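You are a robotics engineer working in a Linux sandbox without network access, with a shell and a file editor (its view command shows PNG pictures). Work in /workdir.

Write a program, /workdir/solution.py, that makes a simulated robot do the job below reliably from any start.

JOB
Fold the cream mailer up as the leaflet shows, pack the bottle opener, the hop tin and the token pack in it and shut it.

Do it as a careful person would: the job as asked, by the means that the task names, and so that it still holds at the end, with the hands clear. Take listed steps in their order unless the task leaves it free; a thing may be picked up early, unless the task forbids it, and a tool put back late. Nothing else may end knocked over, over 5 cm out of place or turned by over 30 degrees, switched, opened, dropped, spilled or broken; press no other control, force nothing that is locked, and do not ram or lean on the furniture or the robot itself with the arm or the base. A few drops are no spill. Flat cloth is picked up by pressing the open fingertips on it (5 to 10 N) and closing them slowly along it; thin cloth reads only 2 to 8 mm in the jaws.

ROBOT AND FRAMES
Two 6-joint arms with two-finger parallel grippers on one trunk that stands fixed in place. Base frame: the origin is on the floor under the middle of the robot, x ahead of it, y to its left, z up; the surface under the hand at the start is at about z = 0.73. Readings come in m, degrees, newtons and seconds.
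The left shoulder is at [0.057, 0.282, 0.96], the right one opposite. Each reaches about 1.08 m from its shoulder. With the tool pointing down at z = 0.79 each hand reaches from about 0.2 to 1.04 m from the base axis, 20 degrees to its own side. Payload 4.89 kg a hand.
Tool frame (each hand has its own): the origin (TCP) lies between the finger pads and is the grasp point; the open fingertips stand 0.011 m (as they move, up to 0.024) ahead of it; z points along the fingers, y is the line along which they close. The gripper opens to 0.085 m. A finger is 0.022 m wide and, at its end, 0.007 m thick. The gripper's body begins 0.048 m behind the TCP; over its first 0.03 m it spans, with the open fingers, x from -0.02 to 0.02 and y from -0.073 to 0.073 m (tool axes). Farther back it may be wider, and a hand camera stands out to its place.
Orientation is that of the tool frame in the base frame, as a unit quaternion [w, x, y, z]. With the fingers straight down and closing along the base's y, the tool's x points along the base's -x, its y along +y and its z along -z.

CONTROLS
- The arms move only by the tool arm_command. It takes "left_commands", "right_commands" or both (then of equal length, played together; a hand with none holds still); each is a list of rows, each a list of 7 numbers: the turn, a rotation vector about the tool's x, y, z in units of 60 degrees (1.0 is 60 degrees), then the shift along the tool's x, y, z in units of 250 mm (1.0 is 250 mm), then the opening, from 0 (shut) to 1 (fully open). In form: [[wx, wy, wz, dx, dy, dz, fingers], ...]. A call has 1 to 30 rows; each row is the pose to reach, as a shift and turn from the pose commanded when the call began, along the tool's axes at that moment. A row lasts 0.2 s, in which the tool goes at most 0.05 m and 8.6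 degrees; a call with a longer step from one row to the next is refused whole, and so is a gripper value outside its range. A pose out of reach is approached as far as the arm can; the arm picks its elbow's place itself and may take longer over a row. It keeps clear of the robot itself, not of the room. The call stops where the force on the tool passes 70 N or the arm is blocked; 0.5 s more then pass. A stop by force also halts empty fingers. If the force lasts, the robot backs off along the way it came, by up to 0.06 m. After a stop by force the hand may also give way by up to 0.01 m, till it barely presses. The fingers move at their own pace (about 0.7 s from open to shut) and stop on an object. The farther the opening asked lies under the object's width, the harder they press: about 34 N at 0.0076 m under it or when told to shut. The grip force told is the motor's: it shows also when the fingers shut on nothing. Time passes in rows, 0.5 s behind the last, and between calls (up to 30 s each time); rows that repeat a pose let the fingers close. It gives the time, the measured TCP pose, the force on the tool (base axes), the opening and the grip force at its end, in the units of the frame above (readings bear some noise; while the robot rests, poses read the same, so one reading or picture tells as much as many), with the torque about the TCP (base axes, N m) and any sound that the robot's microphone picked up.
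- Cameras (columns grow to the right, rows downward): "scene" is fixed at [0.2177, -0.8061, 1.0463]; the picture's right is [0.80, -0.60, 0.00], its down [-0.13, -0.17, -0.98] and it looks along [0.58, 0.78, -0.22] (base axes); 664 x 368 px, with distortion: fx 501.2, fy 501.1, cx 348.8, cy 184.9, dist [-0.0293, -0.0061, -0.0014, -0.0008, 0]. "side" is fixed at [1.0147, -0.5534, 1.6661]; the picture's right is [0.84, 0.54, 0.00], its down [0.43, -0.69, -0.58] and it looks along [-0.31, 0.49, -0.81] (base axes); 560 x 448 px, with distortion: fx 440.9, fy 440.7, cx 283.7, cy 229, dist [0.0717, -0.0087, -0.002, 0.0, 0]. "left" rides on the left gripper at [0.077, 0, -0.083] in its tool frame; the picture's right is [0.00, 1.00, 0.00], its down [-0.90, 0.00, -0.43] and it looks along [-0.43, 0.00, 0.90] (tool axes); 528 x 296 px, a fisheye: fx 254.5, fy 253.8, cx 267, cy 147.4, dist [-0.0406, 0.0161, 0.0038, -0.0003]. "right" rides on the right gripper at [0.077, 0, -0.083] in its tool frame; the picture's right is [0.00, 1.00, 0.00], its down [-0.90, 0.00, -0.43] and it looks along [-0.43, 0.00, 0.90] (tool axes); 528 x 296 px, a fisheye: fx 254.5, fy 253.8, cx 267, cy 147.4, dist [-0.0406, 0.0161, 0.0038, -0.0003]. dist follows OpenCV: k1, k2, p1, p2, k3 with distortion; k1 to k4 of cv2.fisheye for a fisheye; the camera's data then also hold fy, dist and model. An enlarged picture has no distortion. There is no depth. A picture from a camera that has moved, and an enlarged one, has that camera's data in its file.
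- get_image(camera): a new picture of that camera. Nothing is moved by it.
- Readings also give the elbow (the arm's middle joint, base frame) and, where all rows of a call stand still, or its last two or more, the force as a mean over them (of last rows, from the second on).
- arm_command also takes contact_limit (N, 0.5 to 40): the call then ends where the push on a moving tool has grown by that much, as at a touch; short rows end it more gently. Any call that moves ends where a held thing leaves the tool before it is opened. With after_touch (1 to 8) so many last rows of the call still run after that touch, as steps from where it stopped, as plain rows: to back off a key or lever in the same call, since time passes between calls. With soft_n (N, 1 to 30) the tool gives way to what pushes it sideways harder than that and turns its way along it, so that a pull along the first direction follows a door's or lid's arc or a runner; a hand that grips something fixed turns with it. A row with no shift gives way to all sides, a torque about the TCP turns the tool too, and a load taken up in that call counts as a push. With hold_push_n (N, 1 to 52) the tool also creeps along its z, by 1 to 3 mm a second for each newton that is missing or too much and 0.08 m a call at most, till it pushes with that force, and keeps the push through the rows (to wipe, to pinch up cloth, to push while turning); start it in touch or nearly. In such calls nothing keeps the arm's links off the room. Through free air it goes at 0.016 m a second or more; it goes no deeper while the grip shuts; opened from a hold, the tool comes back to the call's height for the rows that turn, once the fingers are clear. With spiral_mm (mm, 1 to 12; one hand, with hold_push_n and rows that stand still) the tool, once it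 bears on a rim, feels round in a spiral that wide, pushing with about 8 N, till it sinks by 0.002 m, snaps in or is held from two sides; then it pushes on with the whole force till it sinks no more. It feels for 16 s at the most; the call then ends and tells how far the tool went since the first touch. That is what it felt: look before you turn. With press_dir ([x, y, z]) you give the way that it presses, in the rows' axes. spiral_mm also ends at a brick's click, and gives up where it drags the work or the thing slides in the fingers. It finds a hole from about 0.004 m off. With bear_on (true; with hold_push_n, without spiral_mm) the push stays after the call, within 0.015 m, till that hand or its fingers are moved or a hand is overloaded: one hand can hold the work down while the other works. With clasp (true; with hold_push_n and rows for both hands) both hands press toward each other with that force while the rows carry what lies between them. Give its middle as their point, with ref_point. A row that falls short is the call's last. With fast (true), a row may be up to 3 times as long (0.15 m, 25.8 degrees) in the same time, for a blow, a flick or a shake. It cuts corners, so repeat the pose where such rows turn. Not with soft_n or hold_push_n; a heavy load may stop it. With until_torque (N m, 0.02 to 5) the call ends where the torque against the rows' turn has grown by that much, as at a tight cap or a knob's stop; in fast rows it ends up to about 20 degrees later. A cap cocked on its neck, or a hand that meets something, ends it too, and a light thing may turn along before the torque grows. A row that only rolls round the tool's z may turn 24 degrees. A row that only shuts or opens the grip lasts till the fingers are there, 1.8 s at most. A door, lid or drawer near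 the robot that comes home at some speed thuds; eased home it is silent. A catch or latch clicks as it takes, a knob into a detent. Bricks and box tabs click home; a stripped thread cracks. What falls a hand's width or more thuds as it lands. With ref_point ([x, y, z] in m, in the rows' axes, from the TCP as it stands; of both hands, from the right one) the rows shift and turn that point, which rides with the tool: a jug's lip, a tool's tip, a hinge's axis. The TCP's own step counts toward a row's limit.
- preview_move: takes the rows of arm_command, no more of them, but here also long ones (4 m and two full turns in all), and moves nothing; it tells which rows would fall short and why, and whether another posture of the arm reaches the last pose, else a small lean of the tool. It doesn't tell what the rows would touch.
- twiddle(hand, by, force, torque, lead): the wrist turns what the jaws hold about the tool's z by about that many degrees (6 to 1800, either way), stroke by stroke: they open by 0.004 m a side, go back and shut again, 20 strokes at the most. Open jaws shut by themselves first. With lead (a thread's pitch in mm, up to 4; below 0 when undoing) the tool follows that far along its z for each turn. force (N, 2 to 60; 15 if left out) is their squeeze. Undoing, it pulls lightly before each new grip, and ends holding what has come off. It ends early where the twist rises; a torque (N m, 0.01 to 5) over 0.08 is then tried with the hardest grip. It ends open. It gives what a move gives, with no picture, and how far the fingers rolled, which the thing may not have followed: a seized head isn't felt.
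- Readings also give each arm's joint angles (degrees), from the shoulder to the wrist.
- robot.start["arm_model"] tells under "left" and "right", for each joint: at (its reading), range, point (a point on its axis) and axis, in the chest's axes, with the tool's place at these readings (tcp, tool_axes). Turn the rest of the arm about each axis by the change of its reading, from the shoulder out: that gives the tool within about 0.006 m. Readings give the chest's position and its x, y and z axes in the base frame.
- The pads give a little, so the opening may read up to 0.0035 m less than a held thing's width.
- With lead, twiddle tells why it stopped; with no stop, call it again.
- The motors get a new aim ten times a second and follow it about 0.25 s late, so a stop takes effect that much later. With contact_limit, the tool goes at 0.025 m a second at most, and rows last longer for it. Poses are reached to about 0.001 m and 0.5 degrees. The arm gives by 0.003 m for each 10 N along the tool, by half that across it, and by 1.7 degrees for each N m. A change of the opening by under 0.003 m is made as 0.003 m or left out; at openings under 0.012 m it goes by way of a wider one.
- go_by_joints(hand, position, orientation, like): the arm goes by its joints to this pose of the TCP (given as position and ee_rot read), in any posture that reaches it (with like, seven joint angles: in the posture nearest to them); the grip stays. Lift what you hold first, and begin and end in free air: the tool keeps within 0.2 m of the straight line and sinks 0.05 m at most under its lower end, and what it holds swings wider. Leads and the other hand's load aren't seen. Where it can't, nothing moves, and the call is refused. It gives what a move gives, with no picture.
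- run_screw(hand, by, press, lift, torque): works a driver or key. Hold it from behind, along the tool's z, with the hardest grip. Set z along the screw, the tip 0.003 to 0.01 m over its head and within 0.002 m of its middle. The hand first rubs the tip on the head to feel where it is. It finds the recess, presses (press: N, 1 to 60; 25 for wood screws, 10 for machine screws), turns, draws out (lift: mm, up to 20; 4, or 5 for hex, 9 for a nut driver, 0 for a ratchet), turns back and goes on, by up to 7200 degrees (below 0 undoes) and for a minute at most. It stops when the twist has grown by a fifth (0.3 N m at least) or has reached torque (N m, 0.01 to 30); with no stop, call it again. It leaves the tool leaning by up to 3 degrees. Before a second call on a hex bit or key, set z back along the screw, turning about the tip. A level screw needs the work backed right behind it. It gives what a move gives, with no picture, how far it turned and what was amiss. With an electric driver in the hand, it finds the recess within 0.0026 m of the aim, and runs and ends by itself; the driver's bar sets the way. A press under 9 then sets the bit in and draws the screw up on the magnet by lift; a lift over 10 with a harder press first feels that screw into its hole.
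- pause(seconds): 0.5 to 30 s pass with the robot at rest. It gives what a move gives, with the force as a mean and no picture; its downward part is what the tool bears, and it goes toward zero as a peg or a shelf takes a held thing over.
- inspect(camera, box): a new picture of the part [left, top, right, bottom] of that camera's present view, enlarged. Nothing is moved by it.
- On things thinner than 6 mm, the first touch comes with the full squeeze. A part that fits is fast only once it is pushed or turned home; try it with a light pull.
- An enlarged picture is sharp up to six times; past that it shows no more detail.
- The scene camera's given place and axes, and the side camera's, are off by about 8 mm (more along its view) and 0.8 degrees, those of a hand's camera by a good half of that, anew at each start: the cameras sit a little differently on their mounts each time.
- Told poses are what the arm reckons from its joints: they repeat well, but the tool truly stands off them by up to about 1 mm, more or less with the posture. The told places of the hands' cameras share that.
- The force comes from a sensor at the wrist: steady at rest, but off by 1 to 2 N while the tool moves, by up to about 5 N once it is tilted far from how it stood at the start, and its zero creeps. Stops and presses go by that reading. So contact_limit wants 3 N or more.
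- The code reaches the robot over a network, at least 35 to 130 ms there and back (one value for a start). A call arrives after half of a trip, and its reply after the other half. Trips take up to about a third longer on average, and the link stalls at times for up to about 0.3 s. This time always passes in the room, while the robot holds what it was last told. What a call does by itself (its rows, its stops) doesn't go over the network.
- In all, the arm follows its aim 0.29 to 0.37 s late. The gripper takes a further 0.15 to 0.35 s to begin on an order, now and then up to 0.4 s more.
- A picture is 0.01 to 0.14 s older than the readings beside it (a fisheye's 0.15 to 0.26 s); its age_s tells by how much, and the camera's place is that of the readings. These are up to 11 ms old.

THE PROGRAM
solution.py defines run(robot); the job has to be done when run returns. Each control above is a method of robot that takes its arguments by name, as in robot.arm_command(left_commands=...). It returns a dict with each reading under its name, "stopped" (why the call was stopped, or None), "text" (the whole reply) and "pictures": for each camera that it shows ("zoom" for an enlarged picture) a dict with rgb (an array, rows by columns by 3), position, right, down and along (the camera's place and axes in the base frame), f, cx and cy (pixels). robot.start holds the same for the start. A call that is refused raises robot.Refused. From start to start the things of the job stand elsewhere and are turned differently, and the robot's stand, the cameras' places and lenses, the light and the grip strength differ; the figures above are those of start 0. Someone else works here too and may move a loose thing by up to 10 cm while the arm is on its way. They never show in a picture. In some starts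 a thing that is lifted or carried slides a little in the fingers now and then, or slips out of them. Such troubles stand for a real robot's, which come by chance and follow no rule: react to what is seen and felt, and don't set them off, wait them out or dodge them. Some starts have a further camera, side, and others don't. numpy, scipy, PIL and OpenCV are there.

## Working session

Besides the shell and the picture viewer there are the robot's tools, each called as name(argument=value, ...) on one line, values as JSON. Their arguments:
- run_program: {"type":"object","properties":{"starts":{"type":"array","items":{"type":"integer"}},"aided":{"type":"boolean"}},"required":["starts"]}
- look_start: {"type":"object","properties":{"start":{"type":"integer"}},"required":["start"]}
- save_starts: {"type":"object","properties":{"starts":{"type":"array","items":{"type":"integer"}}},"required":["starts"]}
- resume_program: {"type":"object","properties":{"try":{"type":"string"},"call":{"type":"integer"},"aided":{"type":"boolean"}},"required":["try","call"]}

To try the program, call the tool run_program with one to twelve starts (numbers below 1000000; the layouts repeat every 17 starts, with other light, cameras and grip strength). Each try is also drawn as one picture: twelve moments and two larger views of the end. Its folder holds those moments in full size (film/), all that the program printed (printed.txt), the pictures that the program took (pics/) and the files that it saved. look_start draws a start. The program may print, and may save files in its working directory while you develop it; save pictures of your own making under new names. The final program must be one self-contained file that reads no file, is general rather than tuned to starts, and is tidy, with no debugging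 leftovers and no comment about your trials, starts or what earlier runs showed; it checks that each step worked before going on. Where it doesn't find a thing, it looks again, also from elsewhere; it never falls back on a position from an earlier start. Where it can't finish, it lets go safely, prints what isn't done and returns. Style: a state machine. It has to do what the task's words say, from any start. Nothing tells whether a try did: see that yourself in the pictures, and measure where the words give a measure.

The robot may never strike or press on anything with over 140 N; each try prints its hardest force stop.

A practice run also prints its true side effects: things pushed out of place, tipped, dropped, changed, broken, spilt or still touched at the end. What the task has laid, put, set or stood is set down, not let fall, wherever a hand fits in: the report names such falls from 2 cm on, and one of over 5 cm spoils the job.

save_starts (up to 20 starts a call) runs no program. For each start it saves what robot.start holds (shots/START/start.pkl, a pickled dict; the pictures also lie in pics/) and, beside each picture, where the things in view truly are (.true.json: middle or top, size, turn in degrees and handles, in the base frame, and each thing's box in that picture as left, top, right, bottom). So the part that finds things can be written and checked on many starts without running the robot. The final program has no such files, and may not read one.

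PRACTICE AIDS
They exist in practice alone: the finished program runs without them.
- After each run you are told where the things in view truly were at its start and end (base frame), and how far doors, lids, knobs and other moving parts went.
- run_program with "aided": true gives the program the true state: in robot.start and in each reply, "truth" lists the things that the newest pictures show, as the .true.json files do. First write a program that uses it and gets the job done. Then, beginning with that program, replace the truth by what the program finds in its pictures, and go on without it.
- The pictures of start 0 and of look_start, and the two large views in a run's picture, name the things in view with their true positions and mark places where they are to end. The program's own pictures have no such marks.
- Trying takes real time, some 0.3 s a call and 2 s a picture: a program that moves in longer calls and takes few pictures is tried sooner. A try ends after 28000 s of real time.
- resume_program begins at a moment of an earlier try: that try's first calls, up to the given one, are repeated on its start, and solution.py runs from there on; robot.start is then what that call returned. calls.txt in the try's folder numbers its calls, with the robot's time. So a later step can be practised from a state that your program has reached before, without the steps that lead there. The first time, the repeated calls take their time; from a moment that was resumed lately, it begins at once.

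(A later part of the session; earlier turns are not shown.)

resume_program(try="062_start497", call=130, aided=true)

```text
start 497: the program crashed; ended at 281 s after 5 calls; force stops 0; side effects: none; picture: runs/082_start497/film.png
truly, at the start (base frame, m): cream mailer middle [0.79, 0.267, 0.731], turned 152.0 degrees; bottle opener middle [0.807, 0.57, 0.739], turned -4.0 degrees; cream mailer inside top [0.788, 0.263, 0.733], turned 152.0 degrees; hop tin middle [0.845, 0.477, 0.739], turned 173.0 degrees; token pack middle [0.887, -0.203, 0.739], turned 37.0 degrees; cream mailer tuck flap middle [0.664, 0.025, 0.731], turned to -0.0 degrees (shut 90.0, open 0.0); cream mailer right lid wing middle [0.601, 0.156, 0.731], turned to 0.0 degrees (shut 90.0, open 0.0); cream mailer lid middle [0.704, 0.103, 0.731], turned to -0.0 degrees (shut 90.0, open 0.0); cream mailer right inner wall middle [0.609, 0.361, 0.731], turned to 0.0 degrees (shut 90.0, open 0.0); cream mailer right wall top middle [0.639, 0.345, 0.731], turned to 0.0 degrees (shut 90.0, open 0.0); cream mailer right front ear middle [0.719, 0.407, 0.731], turned to -0.0 degrees (shut 90.0, open 0.0); cream mailer right outer wall middle [0.67, 0.329, 0.731], turned to 0.0 degrees (shut 90.0, open 0.0); cream mailer left lid wing middle [0.806, 0.049, 0.731], turned to 0.0 degrees (shut 90.0, open 0.0); cream mailer right back ear middle [0.634, 0.244, 0.731], turned to 0.0 degrees (shut 90.0, open 0.0); cream mailer back wall middle [0.746, 0.184, 0.731], turned to -0.0 degrees (shut 90.0, open 0.0); cream mailer front wall middle [0.832, 0.349, 0.731], turned to 0.0 degrees (shut 90.0, open 0.0)
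truly, at the end (base frame, m): cream mailer middle [0.667, 0.008, 0.731], turned -90.0 degrees; bottle opener middle [0.807, 0.57, 0.739], turned -4.0 degrees; cream mailer inside top [0.671, 0.008, 0.733], turned -90.0 degrees; hop tin middle [0.845, 0.477, 0.739], turned 173.0 degrees; token pack middle [0.885, -0.353, 0.739], turned 37.0 degrees; cream mailer front wall middle [0.603, 0.008, 0.763], turned to 84.6 degrees (shut 90.0, open 0.0); cream mailer right front ear middle [0.63, -0.096, 0.764], turned to 82.5 degrees (shut 90.0, open 0.0); cream mailer right outer wall middle [0.667, -0.127, 0.732], turned to 0.1 degrees (shut 90.0, open 0.0); cream mailer left front ear middle [0.631, 0.111, 0.764], turned to 83.5 degrees (shut 90.0, open 0.0); cream mailer right wall top middle [0.667, -0.162, 0.732], turned to 0.2 degrees (shut 90.0, open 0.0); cream mailer right back ear middle [0.71, -0.097, 0.768], turned to 80.9 degrees (shut 90.0, open 0.0); cream mailer back wall middle [0.737, 0.008, 0.762], turned to 74.9 degrees (shut 90.0, open 0.0); cream mailer right inner wall middle [0.667, -0.196, 0.732], turned to 0.2 degrees (shut 90.0, open 0.0); cream mailer left inner wall middle [0.668, 0.212, 0.732], turned to 1.1 degrees (shut 90.0, open 0.0); cream mailer left outer wall middle [0.668, 0.143, 0.732], turned to 0.1 degrees (shut 90.0, open 0.0); cream mailer left back ear middle [0.711, 0.111, 0.768], turned to 82.5 degrees (shut 90.0, open 0.0)
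truly, parts that move: cream mailer tuck flap turns from 90 (shut) to 0 (open) degrees: -0 at the start, -0 to 0.6 on the way, 0.6 at the end; cream mailer right lid wing turns from 90 (shut) to 0 (open) degrees: 0 at the start, 0 to 0 on the way, 0 at the end; cream mailer lid turns from 90 (shut) to 0 (open) degrees: -0 at the start, -0 to -0 on the way, -0 at the end; cream mailer right inner wall turns from 90 (shut) to 0 (open) degrees: 0 at the start, 0 to 0.2 on the way, 0.2 at the end; cream mailer right wall top turns from 90 (shut) to 0 (open) degrees: 0 at the start, 0 to 0.2 on the way, 0.2 at the end; cream mailer right front ear turns from 90 (shut) to 0 (open) degrees: -0 at the start, -0 to 82.5 on the way, 82.5 at the end; cream mailer right outer wall turns from 90 (shut) to 0 (open) degrees: 0 at the start, 0 to 0.1 on the way, 0.1 at the end; cream mailer left lid wing turns from 90 (shut) to 0 (open) degrees: 0 at the start, 0 to 0.8 on the way, 0.8 at the end
run F=0.0 B=0.0 lid=0.0 eBL=82.5 oL=0.1 tL=-0.5 iL=1.1 x668 [-0.2  0.3 -1.2] 
pinch F=84.6 B=74.9 lid=0.0 eBL=82.5 oL=0.1 tL=-0.5 iL=1.1 x668 [0.8 0.  0.2] 
pinch F=84.6 B=74.9 lid=0.0 eBL=82.5 oL=0.1 tL=-0.5 iL=1.1 x668 [0.5 0.  0. ] 
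Traceback (most recent call last):
  File "solution.py", line 1706, in run
    self.rig.move({h: [self.rig.aims[h]] for h in HAND}); job.roll_side_wall(1)
                                                          ~~~~~~~~~~~~~~~~~~^^^
  File "solution.py", line 1340, in roll_side_wall
    self.hold_box(holder)
    ~~~~~~~~~~~~~^^^^^^^^
  File "solution.py", line 1308, in hold_box
    self.pinch(hand, 45 * hand)
    ~~~~~~~~~~^^^^^^^^^^^^^^^^^
  File "solution.py", line 1298, in pinch
    raise Setback('the jaws missed the front wall')
<run_path>.Setback: the jaws missed the front wall
```

```bash
cd /workdir && ls && wc -l src/*.py && cat dev/x_roll.py && cat build.py
```

```text
__pycache__
build.py
dev
dev_aided_ok
final_041.py
final_045.py
final_052.py
final_062.py
geo.py
m.png
m2.png
m_scene.png
mk.sh
mont.py
pics
runs
shots
solution.py
src
start0
summ.py
t.py
top.py
  218 src/a_geom.py
  376 src/b_vis.py
  105 src/c_rig.py
  120 src/d_plan.py
  124 src/e_moves.py
  653 src/f_job.py
 1596 total

import types
_c2 = Rig.call
def c2(self, control, **a):
    r = _c2(self, control, **a)
    if control != 'get_image':
        f = sys._getframe(1)
        while f.f_code.co_name in ('move', 'go', 'wait'): f = f.f_back
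        A = angles(); builtins.print(f.f_code.co_name[:8], ' '.join('%s=%.1f' % (k, A.get(k, 0)) for k in ('F', 'B', 'lid', 'eBL', 'oL', 'tL', 'iL')), 'x%.0f' % true_state()['x'], self.force(1), r.get('heard') or '')
    return r
Rig.call = c2
def run(robot):
    job = DEV.job = Job(robot); take(robot.start); self = job
    take(robot.get_image(camera='left')); take(robot.get_image(camera='right'))
    s = true_state(); job.mailer = Shape(MAILER, {**{n: 0.0 for n in MAILER if n != 'base'}, **s}); job.frame = job.mailer.frame
    job.table = types.SimpleNamespace(edge=590); job.route = [Frame(s['x'], s['y'], 0)]
    self.rig.move({h: [self.rig.aims[h]] for h in HAND}); job.roll_side_wall(1)
"""build.py final | dev [stop=NAME] [from=runs/X/sNNN.pkl] [notrust] [extra=file]"""
import sys,glob,re,base64,zlib,py_compile
src=''.join(open(f).read() for f in sorted(glob.glob('/workdir/src/*.py')))
opt=dict(a.split('=') if '=' in a else (a,1) for a in sys.argv[1:])
if 'final' in opt: src=''.join(l for l in src.splitlines(True) if not l.rstrip().endswith('# dev'))
else:
    src+=open('/workdir/dev/hooks.py').read()
    if 'stop' in opt: src+='DEV.stop=%r\n'%opt['stop']
    if 'notrust' in opt: src+='DEV.trust=False\n'
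    if 'from' in opt: src+='SAVED=(%d,%r)\n'%(int(re.search(r's(\d+).pkl',opt['from']).group(1)),base64.b64encode(zlib.compress(open(opt['from'],'rb').read())).decode())
    if 'extra' in opt: src+=open(opt['extra']).read()
out=opt.get('out','/workdir/solution.py'); open(out,'w').write(src); py_compile.compile(out,doraise=True)
```

```bash
cd /workdir && cat src/f_job.py
```

```text
# ---------------------------------------------------------------------------------------------
# The job
# ---------------------------------------------------------------------------------------------

STANDING = 70
CREASED = 87
TUCKED = 66
SHUT = 87
TRIES = {'search_for': 4, 'align_blank': 14, 'clear_away': 5, 'pack': 4, 'crease_wing': 4}


class Job:
    """A state machine: after each state the hands draw back and look, and what they see picks the next."""

    def __init__(self, robot):
        self.rig = Rig(robot)
        self.mailer = self.table = self.route = self.frame = None
        self.items, self.packed, self.underway = {}, {}, {}
        self.latched = set()
        self.touched = []
        self.creased = set()
        self.lid_seated = False
        self.tries = Counter()
        self.attempt = 0

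    @property
    def folds(self):
        return self.mailer.state

    def run(self):
        while True:
            try:
                state, *arguments = step = self.next_state()
                if state is None:
                    print('The mailer is folded, packed and shut.')
                    return
                self.attempt = self.tries[step]
                self.tries[step] += 1
                if self.attempt >= TRIES.get(state.__name__, 3):
                    break
                state(*arguments)
            except Setback as setback:
                print(f'{state.__name__} {arguments}: {setback}')
                self.retreat()
            if not self.look():
                break
        print('Not done:', ', '.join(self.left_to_do()))

    def next_state(self):
        """The first step of the job that the last look does not show as done."""
        if self.mailer is None:
            return (self.survey,)
        folds = self.folds
        if folds['lid'] < 20:
            for name in ITEMS:
                if name not in self.items and name not in self.packed:
                    return self.search_for, name
            if folds['F'] < 25:
                self.route = plan_route(self.table, self.frame, self.items.values(), self.route and self.route[-1])
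            for name in self.items:
                if self.in_the_way(name):
                    return self.clear_away, name
            if folds['F'] < 25 and not self.aligned():
                return (self.align_blank,)
            if folds['F'] < STANDING or 'F' not in self.creased:
                return (self.raise_front_wall,)
            if folds['B'] < STANDING or 'B' not in self.creased:
                return (self.raise_back_wall,)
            for side in (-1, 1):
                if side not in self.latched and self.open_ears(side):
                    return self.fold_ears, side
            for side in (1, -1):
                if side not in self.latched:
                    return self.roll_side_wall, side
            for name in ITEMS:
                if name not in self.packed:
                    return self.make_room if self.crowded(name) else self.pack, name
                if self.push_needed(name):
                    return self.push_home, name
            if 'flap' not in self.creased:
                return (self.crease_flap,)
            for side in (1, -1):
                if folds['w' + SIDE[side]] < CREASED:
                    return self.crease_wing, side
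        return (None if self.lid_seated and folds['lid'] >= SHUT else self.shut_lid,)

    def left_to_do(self):
        steps = ['folding the mailer'] * (len(self.latched) < 2)
        return steps + [f'packing the {name}' for name in ITEMS if name not in self.packed] + ['shutting the lid']

    def aligned(self):
        frame, goal = self.mailer.frame, self.route[-1]
        return -15 < frame.x - goal.x < 13 and abs(frame.y - goal.y) < 18 and abs(wrap(frame.yaw)) < 7

    def open_ears(self, side):
        return [wall for wall in 'FB' if self.folds['e' + wall + SIDE[side]] < STANDING]

    def room_needed(self):
        """The cells of the table that the card and the hands will still sweep."""
        if self.folds['B'] < STANDING:
            return room_to_fold(self.table, self.route if self.folds['F'] < 25 else [self.mailer.frame])
        place = work_place(self.table, self.frame, self.route[-1])
        return self.table.grid.covered(SIDE_ROOM * (len(self.latched) < 2), [place])

    def in_the_way(self, name):
        """Whether an item hinders the folding, or lies too far off to be taken from straight above."""
        grid, item = self.table.grid, self.items[name]
        distance = grid.distance(self.room_needed())[grid.covered(item.model.values(), [item.frame])]
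        return (distance.min(initial=np.inf) < ITEM_MARGIN - 5
                or spare_reach(self.hand_for(name), shifted(self.grip_on(name)[1], z=30)) < 20)

    def crowded(self, name):
        """Whether an item lies so close to the folded box that the gripper has no room over it."""
        return len(self.latched) == 2 and box_distance(self.frame, self.grip_on(name)[1][0]) < HAND_ROOM

    # Moving and looking -------------------------------------------------------------------------

    def go(self, paths, side=1, **options):
        """Leads the hands along paths given in the mailer's frame; with side -1, left and right change places."""
        return self.rig.move({hand * side: [self.frame(mirrored(pose, side)) for pose in path]
                              for hand, path in paths.items()}, **options)

    def views_from(self, poses):
        self.rig.move({hand: [within_reach(hand, pose)] * 3 for hand, pose in poses.items()})
        return self.rig.views(poses)

    def overview(self, shift=0):
        """Views of the near and the far part of the table."""
        return [view for x, y, ahead in ((470, 260, 0), (690, 300, 10))
                for view in self.views_from({hand: (np.array([x + shift, (y + shift) * hand, 1150]), aim(ahead), 0)
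                                             for hand in HAND})]

    def expect(self, **folds):
        """Notes the folds that a state is about to work on, with the angles they should end at."""
        self.touched += folds
        self.folds.update(folds)

    def look(self):
        """Finds the mailer, its folds and the items again. Tells whether it could."""
        for attempt in range(3):
            if self.mailer is None:
                return True
            flat = self.folds['F'] < STANDING
            x, y, _ = self.mailer.frame.point((40 * flat, 0, 0))
            stand = Frame(x - 25 * attempt, y, 0)
            try:
                views = self.views_from({hand: stand(looking(hand, 235 + 35 * flat + 60 * attempt)) for hand in HAND})
                standing = [wall for wall in 'FB' if self.folds[wall] > 25 and self.folds['lid'] < 20]
                self.mailer = track(self.mailer, views, list(dict.fromkeys(standing + self.touched)))
            except Setback as setback:
                print('look:', setback)
                continue
            self.frame, self.touched = self.mailer.frame, []
            self.note_items(views)
            return True
        return False

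    def note_items(self, views):
        """Follows the items on the table and in the box, as far as the views show them."""
        grid, open_table = self.table.grid, self.open_table(views)
        for name, known in self.items.items():
            near = np.hypot(grid.x - known.frame.x, grid.y - known.frame.y) < 150
            item = find_item(name, views, grid, open_table & near)
            if item and np.linalg.norm(item.frame.origin - known.frame.origin) > 20:
                self.items[name] = item
        if len(self.latched) < 2 or self.folds['lid'] > 20:
            return
        grid = Grid(self.frame.origin[:2] - 150, self.frame.origin[:2] + 150, 3.0)
        inside = grid.covered([INTERIOR], [self.frame])
        for name in ITEMS:
            for floor in (CARD, CARD + 18) * (name not in self.items):
                item = find_item(name, views, grid, inside, floor, PACKING[name].heading)
                if item:
                    self.packed[name] = item
                    break

    def open_table(self, views):
        """The cells of the table's top that neither the mailer nor anything else covers."""
        grid = self.table.grid
        points = self.frame.local(np.c_[grid.x.ravel(), grid.y.ravel(), np.full(grid.x.size, TABLE + 10)])
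        hidden = np.all([self.mailer.hidden(points, view) for view in views], 0).reshape(grid.x.shape)
        return self.table.top & ~self.table.obstacles & ~hidden

    def retreat(self):
        """Sets down or lets go of what the hands hold, and draws them out of the work."""
        rig = self.rig
        try:
            if rig.load:
                hand, rig.load = rig.load, None
                if rig.gap(hand) > rig.aims[hand][2] + 3:
                    place, rot, opening = rig.aims[hand]
                    rig.move({hand: [(np.array([*place[:2], TABLE + 20]), rot, opening)]}, contact_limit=6)
            for hand in HAND:
                if rig.gap(hand) > max(1.5, rig.aims[hand][2] + 1):
                    rig.move({hand: [opened(rig.aims[hand], min(85, rig.gap(hand) + 14))]})
            paths = {}
            for hand, (place, rot, opening) in rig.aims.items():
                back = place - 140 * rot[:, 2]
                paths[hand] = [within_reach(hand, (back, rot, opening))]
                if self.frame:
                    x, y, z = self.frame.local(back)
                    out = self.frame.point((x, hand * max(hand * y, 290), max(z, 170)))
                    paths[hand] += [(out, rot, opening)] * bool(x > 40 and self.folds['B'] > 20)
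            rig.move(paths)
        except Setback as setback:
            print('retreat:', setback)

    # States: getting ready ----------------------------------------------------------------------

    def survey(self):
        """Finds the blank, the table and the items, and learns how the cameras sit."""
        cameras = self.rig.cameras = {hand: Camera() for hand in HAND}
        views = self.overview(35 * self.attempt)
        for view in views[:2]:
            view.learn_table_colour()
        blank = find_blank(views)
        x, y, _ = blank.frame.point((55, 0, 0))
        views += self.views_from({
            hand: (np.array([min(x, 720), y + 170 * hand, 1060]), aim(0, -12 * hand, 80 * hand), 0) for hand in HAND})
        blank.fit(views, windows=(9, 7, 5, 3, 2, 2), mounts=[camera.mount for camera in cameras.values()])
        if min(blank.support(views[:2]), blank.support(views[-2:])) < 0.5:
            raise Setback('the flat mailer is not in sight')
        self.mailer, self.frame, self.table = blank, blank.frame, Table(views, blank)
        self.folds.update({name: 0.0 for name in MAILER if name != 'base'})
        for name in ITEMS:
            item = find_item(name, views, self.table.grid, self.open_table(views))
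            if item:
                self.items[name] = item

    def search_for(self, name):
        """Looks over the table for an item. If that fails, the box is slid out from under what may lean on it."""
        if self.attempt and name in self.underway:
            hand = self.underway[name]
            self.hold_box(-hand, Frame(self.frame.x, self.frame.y - 60 * hand, 0))
            self.release_box(-hand)
        views = self.overview(35 * self.attempt - 35)
        item = find_item(name, views, self.table.grid, self.open_table(views))
        if item is None:
            raise Setback('it is not in sight')
        self.items[name] = item

    def clear_away(self, name):
        """Moves an item that lies in the way of the folding to a free spot."""
        hand = self.hand_for(name)
        grip = self.pick_up(hand, name)
        item = self.items[name]
        others = [other for other in self.items.values() if other is not item]
        x, y = parking_place(self.table, self.room_needed(), item, others, hand, self.route[-1].y)
        there = shifted(grip, x - item.frame.x, y - item.frame.y)
        del self.items[name]
        self.rig.move({hand: [shifted(grip, z=28), shifted(there, z=28), shifted(there, z=10)]}, step=35)
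        self.set_down(hand, there, 20)
        item.state.update(x=x, y=y)
        self.items[name] = item
        self.spot(hand, name)

    def align_blank(self):
        """Slides and turns the flat blank toward the table's edge, one finger in a notch at each end."""
        frames, notches, roll = plan_stroke(self.table, self.route)
        if len(frames) < 2:
            raise Setback('the fingers cannot get at the blank')

        def upright(hand, place, gap, z):
            return place(notch_finger(notches[hand], roll, gap, z))

        def fingers(places, gap, z):
            return {hand: [leant(hand, upright(hand, place, gap, z + table[hand]), leans[hand]) for place in places]
                    for hand in HAND}

        leans = {hand: max(lean_needed(hand, upright(hand, place, 5, 0), 60) for place in frames) for hand in HAND}
        table = dict.fromkeys(HAND, 0)
        views = self.views_from({hand: upright(hand, frames[0], 5, 110) for hand in HAND})
        self.mailer = track(self.mailer, views, [])
        seen = self.mailer.frame
        if np.hypot(seen.x - frames[0].x, seen.y - frames[0].y) > 8 or abs(wrap(seen.yaw - frames[0].yaw)) > 3:
            raise Setback('the blank has been moved')
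        self.rig.move(fingers([seen], 5, 12))
        self.rig.move(fingers([seen], 5, 3), contact_limit=8)
        self.rig.move(fingers([seen] * 2, 5, -1))
        table = {hand: self.rig.tip_height(hand) for hand in HAND}
        log('   table', table)  # dev
        if max(table.values()) > 2.4:
            raise Setback('a finger came down on the card')
        skim = max(0.5 - 0.1 * self.attempt, 0.2)
        self.rig.move(fingers([seen], 5, skim))
        self.rig.move(fingers([seen] + frames[1:] + frames[-1:], 2, skim), step=8)
        self.folds.update(x=frames[-1].x, y=frames[-1].y, yaw=frames[-1].yaw)
        self.rig.move({hand: fingers(frames[-1:], 4, 3)[hand] + fingers(frames[-1:], 4, 60)[hand] for hand in HAND})

    # States: folding ----------------------------------------------------------------------------

    def raise_front_wall(self):
        """Lifts the overhanging wall from below and bends it well past upright, so that it stays up."""
        seen = self.folds['F']
        self.expect(F=84)
        hold = touching((18, 10, CARD), EZ, aim(0, -28))
        angles = [a for a in (*range(0, 130, 10), 128, 135, 141, 146, 146) if a > seen - 15]
        start = front_wall_finger(angles[0])
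        self.go({1: [shifted(hold, z=60), shifted(hold, z=3)], -1: [shifted(start, -10, 0, 90), shifted(start, -10)]})
        self.rig.bear_down(1, 22)
        self.go({-1: [shifted(start, z=-12)] + [front_wall_finger(a) for a in angles if a <= 30]}, step=10)
        self.go({-1: [front_wall_finger(a) for a in angles if 30 < a <= 120]}, step=6)
        self.go({-1: [front_wall_finger(a) for a in angles if a > 120]}, step=2)
< truncated lines 306-384 >
            sweep = (start / 2, 0, 15, 30, 50, 70, 90, 110, 125, 138, deepest, deepest)
            approach = [shifted(finger(0, 6), y=75 * side), shifted(finger(start, 6), y=45 * side), finger(start, 6)]
            self.go({side: approach + [finger(a) for a in sweep]})
            self.rig.wait(3 + 4 * self.attempt)
            self.go({side: [finger(a) for a in (130, 110, 90, 70)] + [shifted(finger(70), y=75 * side)]})
        self.go({side: [aside(side)]})
        self.release_box(-side)

    def roll_side_wall(self, side):
        """Raises a side, rolls its inner wall over the ears and presses the tabs into their slots."""
        holder, first = -side, not self.latched
        self.expect(**side_folds(side, 90, 85, 95))
        self.hold_box(holder)
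        if first:
            self.straighten_back_wall(side)
        low = touching((-10, 226 * side, 2), EZ, aim(0, -45 * side))
        tipped = swung(pinching(holder, 80 if first else 88, 0, 45 * holder), EX, side * (6 if first else 7),
                       (0, holder * (200 if first else 103), 0))
        self.go({side: [shifted(low, 0, 45 * side, 110)]})
        self.go({side: [shifted(low, 0, 35 * side, 60), shifted(low, y=30 * side)], holder: [tipped]}, swing=6)
        self.go({side: [low]}, step=15)
        self.go({holder: [pinching(holder, 89, 0, 45 * holder)], side: [side_lifter(side, 17)]}, step=20, swing=4)
        if self.rig.force(holder)[2] > 12:
            raise Setback('the front wall slid in the jaws')
        self.go({side: [side_lifter(side, a) for a in (25, 35, 45)]
                 + [side_pusher(side, a) for a in (55, 65, 75, 85, 90)]
                 + [side_pusher(side, 90, a) for a in (15, 30)]})
        self.go({side: [side_roller(side, rolled, lean, 60, y) for rolled, lean, y in (
            *[(30, 45, 213)] * 3, (45, 42, 213), (60, 38, 215), (75, 32, 218), (90, 25, 220), (102, 18, 222),
            (115, 12, 224))]})
        self.latch_side(side)
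        self.latched.add(side)
        self.rig.clicks, self.touched = 0, []
        self.folds.update(side_folds(side, 90, 85, 95), **{'e' + wall + SIDE[side]: 90 for wall in 'FB'})
        self.go({side: [aside(side)]})
        self.release_box(holder)

    def latch_side(self, side):
        """Squeezes the rolled wall, lets its tabs drop into the slots and presses on its top till both click."""
        top = touching((-10, 97 * side, 67), EZ, aim())
        for attempt in range(3):
            if attempt:
                wide = side_roller(side, 135, 0)
                self.go({side: [shifted(wide, z=70)] * 5})
                if self.go({side: [wide]}, contact_limit=8):
                    raise Setback('a finger came down on the wall')
            grip = shifted(self.squeeze_side(side), 0, 2.5 * side * bool(attempt), -5)
            self.go({side: [grip] * 2})
            for opening in (13, 30) if attempt else (30,):
                self.go({side: [opened(grip, opening)]})
            self.go({side: [shifted(opened(grip, 30), z=75)] + [shifted(top, z=25)] * 5 + [shifted(top, z=2)]})
            self.go({side: [shifted(top, z=-7)] * 3}, step=4)
            if self.rig.clicks < 2:
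                self.go({side: [shifted(top, z=-10)] * 3}, step=4)
            self.go({side: [shifted(top, z=40)]})
            if self.rig.clicks >= 2:
                return
        raise Setback('the tabs did not click home')

    def squeeze_side(self, side):
        """Shuts the jaws in stages till the inner wall lies flat on the ears; returns that grip."""
        grip = opened(side_roller(side, 180, 0), 0)
        for _ in range(3):
            for rolled in (135, 150, 165, 180):
                self.go({side: [side_roller(side, rolled, 0)] * 2})
                if np.linalg.norm(self.rig.force(side)) > 30:
                    raise Setback('the inner wall jams')
            self.go({side: [grip]})
            if self.rig.gap(side) < 11.5:
                return grip
            self.go({side: [opened(grip, 36)]})
        raise Setback('the inner wall does not lie flat')

    def straighten_back_wall(self, side):
        """Pushes the lid's wing till the back wall is upright, so that the ears clear the wall's top."""
        def finger(angle):
            return pushing({'B': angle}, 'w' + SIDE[side], 200, 130 * side, aim(-10, -45 * side))

        self.go({side: [shifted(finger(68), y=70 * side)] + [finger(a) for a in (68, 80, 86, 91, 91)]})
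        self.go({side: [finger(80), shifted(finger(80), y=60 * side)]})

    # States: packing ----------------------------------------------------------------------------

    def hand_for(self, name):
        return 1 if self.items[name].frame.y > (self.route[-1] if self.folds['F'] < 25 else self.frame).y else -1

    def grip_on(self, name):
        """The roll on the item that keeps the hand's camera nearest to the robot, and that grip."""
        item, packing = self.items[name], PACKING[name]
        if SYMMETRY[name] < 90:
            item.state['yaw'] = 0.0
        roll = min(packing.rolls, key=lambda roll: abs(wrap(roll - item.frame.yaw)))
        return roll, item.frame(packing.grip(roll))

    def spot(self, hand, name):
        """Looks at an item from close above; tells how far it lies from where it was thought to."""
        above = shifted(opened(self.grip_on(name)[1], 0), z=135)
        known = self.items.pop(name).frame.origin[:2]
        for shift in ((0, 0, 0), (0, 70 * hand, 20), (-60, 40 * hand, 40)):
            views = self.views_from({hand: shifted(above, *shift)})
            item = find_item(name, views, Grid(known - 160, known + 160, 3.0))
            if item:
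                self.items[name] = item
                return np.linalg.norm(item.frame.origin[:2] - known)
        raise Setback('it is no longer there')

    def pick_up(self, hand, name):
        """Shuts the jaws on an item on the table; returns the grip."""
        width = PACKING[name].width
        if self.folds['B'] > 25:
            self.go({hand: [aside(hand)], -hand: [aside(-hand)]})
        if self.spot(hand, name) > 15:
            self.spot(hand, name)
        if self.crowded(name):
            raise Setback('it lies too close to the box')
        grip = within_reach(hand, opened(self.grip_on(name)[1], min(85, width + 28)), 30)
        self.rig.move({hand: [within_reach(hand, shifted(grip, z=100))] * 3 + [shifted(grip, z=22)]})
        if self.rig.move({hand: [grip]}, contact_limit=6):
            raise Setback('a finger came down on something')
        grip = opened(grip, width - 8)
        self.rig.move({hand: [grip]})
        if abs(self.rig.gap(hand) - width) > 4.5:
            raise Setback('the jaws missed it')
        self.rig.load = hand
        return grip

    def set_down(self, hand, grip, clearance):
        """Lowers what the hand holds till it touches, opens the jaws by the clearance and lifts them."""
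        rig = self.rig
        if rig.gap(hand) < grip[2] + 3:
            raise Setback('it slipped out of the jaws')
        rig.move({hand: [shifted(grip, z=-1)]}, contact_limit=5)
        log('   set down %.1f' % (rig.position(hand)[2] - grip[0][2]))  # dev
        free = opened(rig.aims[hand], min(85, grip[2] + 8 + clearance))
        rig.load = None
        rig.move({hand: [free]})
        rig.move({hand: [shifted(free, *(-100 * free[1][:, 2]))]})

    def make_room(self, name):
        """Slides the box away from an item that lies too close to it."""
        holder = -self.hand_for(name)
        others = [item.frame.origin for other, item in self.items.items() if other != name]
        self.hold_box(holder, roomy_place(self.frame, self.grip_on(name)[1][0], others))
        self.release_box(holder)

    def pack(self, name):
        """Carries an item in front of the upright lid and sets it down in the box."""
        hand, packing = self.hand_for(name), PACKING[name]
        grip = self.pick_up(hand, name)
        roll = self.grip_on(name)[0] - packing.heading if name == 'bottle opener' else 0
        (x, y), rot = packing.spot, aim(*packing.lean, wrap(roll))
        down = opened(tip_at((x, y, CARD + 4 + packing.width / 2 * abs(rot[2, 1])), rot, packing.width), grip[2])
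        beside = shifted(down, -45 - x, 270 * hand - y, 82)
        over = shifted(down, -25 * abs(rot[0, 1]), 0, 82)
        del self.items[name]
        self.underway[name] = hand
        self.rig.move({hand: [shifted(grip, z=28)]})
        self.go({hand: [(beside[0], DOWN, grip[2]), beside, over, shifted(down, z=75), shifted(down, z=24)]}, step=35)
        self.set_down(hand, self.frame(down), 6)
        self.go({hand: [shifted(aside(hand), y=-100 * hand)]})

    def push_needed(self, name):
        """How far the item packed last is still to be pushed to leave room for the next."""
        if list(self.packed)[-1] != name or self.tries[self.push_home, name] >= 2:
            return 0
        x, y, _ = self.frame.local(self.packed[name].frame.origin)
        distance = {'bottle opener': 37 - x, 'hop tin': 58 - y}.get(name, 0)
        return distance if distance > 3.5 else 0

    def push_home(self, name):
        """Pushes the opener back toward the lid, or the tin toward the left wall."""
        item, distance = self.packed[name], self.push_needed(name)
        x, y, _ = self.frame.local(item.frame.origin)
        if name == 'bottle opener':
            if x < -10 or abs(y) > 20:
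                return self.tip_box(np.array([distance, -y, 0]))
            way = EX
            start, end = (tip_at((x - 26.5 + travel, y - 10, CARD + 5), turn(EZ, -5.7) @ aim(lean), 62)
                          for travel, lean in ((-7, 0), (distance, 8)))
        else:
            way = EY
            start, end = (touching((x, y - 27 + travel, CARD + 4), -EY, aim(), 4.5) for travel in (-6, distance))
        self.go({1: [shifted(start, -15, 0, 110), shifted(start, z=90), shifted(start, z=22)], -1: [aside(-1)]})
        if self.go({1: [start]}, contact_limit=6):
            raise Setback('a finger came down on something')
        self.go({1: [end, end]}, step=8)
        self.go({1: [shifted(end, *(-5 * way)), shifted(end, *(-5 * way - 110 * end[1][:, 2]))]})

    def tip_box(self, way):
        """Tips the box so that an item that has slipped in out of the fingers' reach slides that way."""
        axis = np.cross(EZ, way) / np.linalg.norm(way)
        corner = np.sign(way) * (63, 105, 0)
        self.hold_box(1)
        self.go({1: [swung(pinching(1, 88, 0, 45), axis, angle, corner)
                     for angle in (10, 20, *[32] * 6, 20, 10, 0)]}, step=10, swing=3)
        self.release_box(1)

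    # States: shutting ---------------------------------------------------------------------------

    def crease_flap(self):
        standing = self.folds['B']
        self.folds['flap'] = 38
        self.hold_box(-1)
        wide = flap_grip(standing, 0, 45)
        self.go({1: [shifted(wide, 0, 90, 25), shifted(wide, 0, 70, 25), wide]})
        self.go({1: [flap_grip(standing, 0, 0)]})
        if not 1.5 < self.rig.gap(1) < 5:
            raise Setback('the jaws missed the flap')
        self.go({1: [flap_grip(standing, a, 0) for a in (*np.linspace(8, 85, 11), *np.linspace(77, 47, 5))]})
        self.creased.add('flap')
        self.go({1: [flap_grip(standing, 47, 20)]})
        self.go({1: [shifted(flap_grip(standing, 47, 20), 0, 130, 10), aside(1)]})
        self.release_box(-1)

    def crease_wing(self, side):
        """Squeezes a wing almost flat onto the lid; it springs back to a little over a right angle."""
        self.expect(**{'w' + SIDE[side]: 92})
        behind = wing_grip(side, 0, 48, 80, opening=60, gap=15)
        sweep = [wing_grip(side, angle, out, standing, lid, 60) for angle, out, standing, lid in (
            (0, 48, 85, 0), (12, 48, 91, 3), (28, 48, 92, 4), (45, 48, 92, 4), (60, 47, 92, 3), (75, 46, 91, 2),
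            (90, 44, 89, 0), (105, 42, 87, 0), (120, 39, 86, 0), (132, 36, 86, 0))]
        self.hold_box(-side)
        self.go({side: [shifted(behind, -60, 80 * side, 30), shifted(behind, 0, 45 * side, 15), behind] + sweep})
        self.go({side: [wing_grip(side, a, 34, 86) for a in (142, 142, 152, 152, 163, 163)]})
        self.rig.wait(2 + 5 * self.attempt)
        self.go({side: sweep[-1:] * 3 + sweep[-2:4:-1] + [shifted(sweep[5], 0, 80 * side, 20), aside(side)]})
        self.release_box(-side)

    def shut_lid(self):
        """Brings the lid down with the flap tucked under it, the farther hand backing the box, and presses it shut."""
        seen, backer = self.folds['lid'], 1 if self.frame.y < 0 else -1
        self.expect(lid=91)
        backing = pushing({'B': 90}, 'B', 110, 75, aim(-14, -58), -1.5)
        self.go({1: [aside(1), shifted(backing, 25, 170, 60), shifted(backing, 20, 0, 5)],
                 -1: [shifted(astride_lid(0, 42, -10, 40, 75), -20, -200, 50)]}, backer)
        self.go({1: [backing] * 2}, backer, step=10)
        if seen < TUCKED:
            self.tuck_flap(seen, backer)
        presses = [pushing({'B': 90, 'lid': a}, 'lid', 228, 0, aim(10)) for a in (66, 78, 84, 88, 90, 92, 92)]
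        self.go({-1: [shifted(presses[0], z=10)] * 3 + presses}, backer)
        self.rig.wait(3)
        self.lid_seated = self.rig.force(-backer)[2] < 15
        self.go({-1: [shifted(presses[-1], z=100)],
                 1: [shifted(backing, 20, 0, 10), shifted(backing, 20, 170, 100), aside(1)]}, backer)

    def tuck_flap(self, seen, backer):
        """Bends the flap under between the jaws while they lower the lid; a sagging lid's flap is led by its edge."""
        if seen < 10:
            lead = [astride_lid(*stage, 75) for stage in (
                (0, 42, -10, 40), (4, 55, -10, 40), (12, 66, -10, 42), (22, 74, -8, 44), *[(32, 82, -4, 45)] * 2)]
            stages = (42, 90, 2, 44), (48, 100, 10, 41), (53, 110, 17, 39), (58, 118, 22, 37), (63, 116, 24, 37)
        else:
            lead = [on_lid(lid, max(lid - 50, -15), 85, 215) for lid in np.linspace(seen - 10, 57, 6)]
            stages = ((56, 56, 9, 66), (55, 64, 10, 65), (53, 74, 12, 64), (52, 86, 15, 63), (52, 98, 18, 61),
                      (54, 108, 20, 61), (58, 114, 22, 56), (63, 114, 24, 47))
        self.go({-1: [shifted(lead[0], z=35), lead[0]]}, backer)
        self.go({-1: lead[1:]}, backer, step=7)
        if self.rig.gap(-backer) > lead[-1][2] + 3.5:
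            raise Setback('the flap slipped between the jaws')
        lowering = [on_lid(*stage) for stage in ((73, 16, 53), (77, 10, 57), (81, 6, 61), (85, 3, 65), (89, 1, 65))]
        for pose in [astride_lid(*stage) for stage in (*stages, (68, 112, 25, 37))] + lowering:
            self.go({-1: [pose] * 2}, backer, step=15)
            if np.linalg.norm(self.rig.force(-backer)) > 18:
                raise Setback('the lid meets something')
        self.go({-1: [shifted(lowering[-1], z=40)]}, backer)


def run(robot):
    Job(robot).run()
```

```bash
cd /workdir && sed -n 300,390p src/f_job.py && cat src/e_moves.py
```

```text
        start = front_wall_finger(angles[0])
        self.go({1: [shifted(hold, z=60), shifted(hold, z=3)], -1: [shifted(start, -10, 0, 90), shifted(start, -10)]})
        self.rig.bear_down(1, 22)
        self.go({-1: [shifted(start, z=-12)] + [front_wall_finger(a) for a in angles if a <= 30]}, step=10)
        self.go({-1: [front_wall_finger(a) for a in angles if 30 < a <= 120]}, step=6)
        self.go({-1: [front_wall_finger(a) for a in angles if a > 120]}, step=2)
        self.rig.wait(12)
        self.creased.add('F')
        back = [pushing({'F': a}, 'F', -108, -30, aim(22, 20)) for a in (130, 110, 90, 70)]
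        self.go({-1: back + [shifted(back[-1], -10, -15, 60)]})
        self.go({1: [shifted(hold, z=100)]})

    def raise_back_wall(self):
        """Tips the blank by its front wall to get a finger under the lid, then bends the back wall over."""
        front, seen = self.folds['F'], self.folds['B']
        self.expect(B=90, eBL=-24, eBR=-24)
        corner_hold = touching((-15, 170, CARD), EZ, aim(0, -30))
        if seen < 25:
            low = touching((260, -62, 2), EZ, UNDER_LID)
            middle_hold = touching((5, 0, CARD), EZ, aim(5, -28))
            self.pinch(1, 25)
            self.slide_box(1, Frame(min(self.frame.x, max(595, self.table.edge + 45)), self.frame.y, 0),
                           pinching(1, front, 0, 25))
            self.go({-1: [shifted(aside(-1), 100), shifted(low, 0, -100, 120), shifted(low, 0, -100, 5)]})
            self.go({1: [swung(pinching(1, front - 15, 0, 25), EX, -14, (0, 200, 0))]}, step=30, swing=5)
            self.go({-1: [low]}, step=25)
            self.go({1: [shifted(pinching(1, front - 5, 0, 25), z=1)], -1: [lid_lifter(11)]}, step=25, swing=5)
            self.go({1: [pinching(1, front - 5, 30, 25)]})
            self.go({1: [shifted(pinching(1, front, 30, 25), -10, 0, 60), shifted(middle_hold, z=75),
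                         shifted(middle_hold, z=8)]})
            self.rig.bear_down(1, 20)
            self.go({-1: [lid_lifter(a) for a in (*range(15, 91, 5), 80, 70, 60, 50, 40)]})
            self.go({1: [shifted(middle_hold, z=20), shifted(corner_hold, z=20), shifted(corner_hold, z=3)]})
        else:
            self.go({1: [shifted(corner_hold, -30, 30, 120), shifted(corner_hold, z=3)],
                     -1: [aside(-1), shifted(lid_lifter(seen - 12), y=-150), lid_lifter(seen - 12)]})
        self.rig.bear_down(1, 30)
        self.go({-1: [lid_lifter(a) for a in range(50, 101, 10) if a > seen - 12]
                 + [pushing({'B': a}, 'flap', 268, -66, UNDER_LID) for a in (112, 120, 126)]})
        steep = aim(-10, 15, 90)
        self.go({-1: [pushing({'B': 126}, 'lid', 190, -40, turn(EZ, 25) @ aim(0, 45, 90)),
                      pushing({'B': 126}, 'B', 110, -10, steep)]}, step=30)
        self.go({-1: [pushing({'B': a}, 'B', 110, -10, steep) for a in (134, 140, 145, 150, 154, 158, 160, 160)]})
        self.rig.wait(14)
        self.creased.add('B')
        self.go({-1: [pushing({'B': a}, 'B', 110, -10, steep) for a in (135, 115)] + [tip_at((150, -10, 60), steep)]},
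                step=30)
        self.go({-1: [tip_at((150, -270, 130), steep), aside(-1)], 1: [shifted(corner_hold, -20, 30, 130)]})

    def pinch(self, hand, y):
        """Takes the front wall between the jaws, while the other hand goes to wait beside the box."""
        wide = pinching(hand, self.folds['F'], 42, y)
        self.go({hand: [shifted(wide, z=85), wide], -hand: [aside(-hand)]})
        self.go({hand: [opened(wide, 0)]})
        if not 1.5 < self.rig.gap(hand) < 5:
            raise Setback('the jaws missed the front wall')

    def slide_box(self, hand, place, grip):
        """Slides the pinched box to the place."""
        self.frame = place
        self.folds.update(x=place.x, y=place.y, yaw=place.yaw)
        self.go({hand: [grip]}, step=15, swing=4)

    def hold_box(self, hand, place=None):
        """Holds the box by its front wall at the place, or else at its work place."""
        self.pinch(hand, 45 * hand)
        self.slide_box(hand, place or work_place(self.table, self.frame, self.route[-1]),
                       pinching(hand, 88, 0, 45 * hand))

    def release_box(self, hand):
        self.go({hand: [pinching(hand, 88, 30, 45 * hand)]})
        self.go({hand: [shifted(pinching(hand, 88, 30, 45 * hand), z=85)]})

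    def fold_ears(self, side):
        """Sweeps the ears of one side far into the box; they spring back to a right angle."""
        walls = self.open_ears(side)
        self.expect(**{'e' + wall + SIDE[side]: 84 for wall in walls})
        self.hold_box(-side)
        self.go({side: [shifted(ear_finger(side, 'F', 88, 0, 6), 0, 75 * side, 90)]})
        for wall in walls:
            standing, start, deepest = (88, -20, 146) if wall == 'F' else (self.folds['B'], -58, 152)

            def finger(angle, gap=0):
                return ear_finger(side, wall, standing, angle, gap)

            sweep = (start / 2, 0, 15, 30, 50, 70, 90, 110, 125, 138, deepest, deepest)
            approach = [shifted(finger(0, 6), y=75 * side), shifted(finger(start, 6), y=45 * side), finger(start, 6)]
            self.go({side: approach + [finger(a) for a in sweep]})
            self.rig.wait(3 + 4 * self.attempt)
            self.go({side: [finger(a) for a in (130, 110, 90, 70)] + [shifted(finger(70), y=75 * side)]})
        self.go({side: [aside(side)]})


# ---------------------------------------------------------------------------------------------
# Poses and paths, in the mailer's frame
# ---------------------------------------------------------------------------------------------

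def looking(hand, height=235):
    return tip_at((-60, 165 * hand, height), aim(12, -8 * hand))


def aside(hand):
    return tip_at((-50, 280 * hand, 170), aim())


def pinching(hand, angle, opening, y):
    """The jaws on the front wall, which stands at the angle."""
    rot = turn(EY, angle - 90) @ aim(roll=90 * hand)
    return opened(tip_at(on_panel({'F': angle}, 'F', -91.6, y), rot, CARD), opening)


def front_wall_finger(angle):
    """Up to 70 degrees the finger's narrow side carries the wall's edge; from there on its tip pushes."""
    if angle <= 70:
        return tip_at(on_panel({'F': angle}, 'F', -124.5, -30, 0), aim(20, 10), 0, (-11, 0, -20))
    return pushing({'F': angle}, 'F', -108, -30, aim(np.interp(angle, (80, 120), (20, 22)),
                                                     np.interp(angle, (80, 120), (10, 20))))


UNDER_LID = turn(EZ, 18) @ aim(0, 58, 90)


def lid_lifter(angle):
    """The finger that carries the tuck flap's edge and so raises the lid and the back wall."""
    return tip_at(on_panel({'B': angle - 5, 'lid': 7}, 'flap', 264, -88, 0), UNDER_LID, 0, (11, -7.5, -22))


def ear_finger(side, wall, standing, angle, gap=0):
    name = 'e' + wall + SIDE[side]
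    if wall == 'F':
        x, y, rot = -97, 140, aim(18 - angle / 6, -50 * side)
    else:
        x, y = 97, np.interp(angle, (30, 70), (146, 140))
        rot = aim(np.interp(angle, (-35, 0, 40, 146), (-10, 3, 20, 12)), -55 * side)
    return pushing({wall: standing, name: angle}, name, x, y * side, rot, gap)


def side_folds(side, outer, top=0, inner=0):
    return {letter + SIDE[side]: angle for letter, angle in zip('oti', (outer, top, inner))}


def side_lifter(side, angle):
    """The finger that carries the inner wall's edge and so raises the whole side."""
    edge = on_panel(side_folds(side, angle), 'i' + SIDE[side], -10, 234 * side, 0)
    return tip_at(edge, aim(0, -45 * side), 0, (0, -14.5 * side, -24))


def side_pusher(side, outer, top=0):
    return pushing(side_folds(side, outer, top), 'i' + SIDE[side], -10, 213 * side, aim(0, -45 * side))


def side_roller(side, rolled, lean, opening=None, y=224):
    """The inner finger on the inner wall, rolled in that far; the outer finger backs the outer wall."""
    top = min(95, rolled * 0.8)
    point = on_panel(side_folds(side, 90, top, rolled - top), 'i' + SIDE[side], -10, y * side, 0)
    if opening is None:
        opening = (105.5 - abs(point[1])) / np.cos(np.radians(lean)) + max(0, -37 * np.tan(np.radians(lean)))
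    return tip_at(point, aim(0, -lean * side), opening, (0, -side * opening / 2, 0))


def flap_grip(standing, angle, opening):
    """The left hand's jaws on the tuck flap of the upright lid."""
    rot = turn(EY, 90 - standing - angle) @ aim(0, -55, -90)
    return opened(tip_at(on_panel({'B': standing, 'flap': angle}, 'flap', 272, 60), rot, CARD), opening)


def wing_grip(side, angle, out, standing, lid=0, opening=None, gap=0):
    """One finger on the wing, that far out from its crease; the other one behind the lid."""
    name = 'w' + SIDE[side]
    folds = {'B': standing, 'lid': lid, name: angle}
    rot = turn(EY, 90 - standing - lid) @ aim(0, -70 * side, -90 * side)
    normal, back = outer_normal(folds, name), outer_normal(folds, 'lid')
    finger = on_panel(folds, name, 182, (92 + out) * side, 0)
    finger = finger + normal * (11 * abs(rot[:, 0] @ normal) + 3.75 * abs(rot[:, 1] @ normal) + gap)
    if opening is None:
        opening = (on_panel(folds, 'lid', 182, 0, 0) - finger) @ back - 3.75
    return tip_at(finger + back * (opening / 2 + 3.75), rot, opening)


def astride_lid(lid, flap, lean, out, opening=None):
    """The jaws astride the crease between lid and flap, the front finger that far out on the flap or past its edge."""
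    folds = {'B': 90, 'lid': lid, 'flap': flap}
    rot = aim(lean, 0, -90)
    flap_normal, lid_normal = outer_normal(folds, 'flap'), outer_normal(folds, 'lid')
    closing = rot[:, 1] * np.sign(rot[0, 1])
    finger = (on_panel(folds, 'flap', 244 + min(out, 56.5), 50, 0) + rot[:, 2] * max(0, out - 56.5)
              + flap_normal * max(0, 7.5 * closing @ flap_normal))
    if opening is None:
        opening = (on_panel(folds, 'lid', 200, 50, 0) - finger) @ lid_normal / (closing @ lid_normal)
    return tip_at(finger + closing * opening / 2, rot, opening)


def on_lid(lid, lean, opening, x=196):
    """The rear one of the open fingers on top of the lid."""
    rot = aim(lean, 0, -90)
    point = on_panel({'B': 90, 'lid': lid}, 'lid', x, 50, 0)
    return tip_at(point, rot, opening, (0, opening / 2 * np.sign(rot[0, 1]), 0))


class Packing:
    """How an item is gripped (place along it, width, rolls) and where and how turned it goes down in the box."""

    def __init__(self, along, width, rolls, spot, heading, lean=(0, 0)):
        self.along, self.width, self.rolls = along, width, rolls
        self.spot, self.heading, self.lean = spot, heading, lean

    def grip(self, roll):
        return tip_at((self.along, 0, 4), aim(roll=roll), self.width)


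PACKING = {
    'bottle opener': Packing(-10, 24, (0, 180), (0, 10), -90, (4, 0)),
    'hop tin': Packing(0, 54, (0,), (-17, 34), 0, (0, 4)),
    'token pack': Packing(0, 75, (90, -90), (-20, -27), 90, (0, -6)),
}
```

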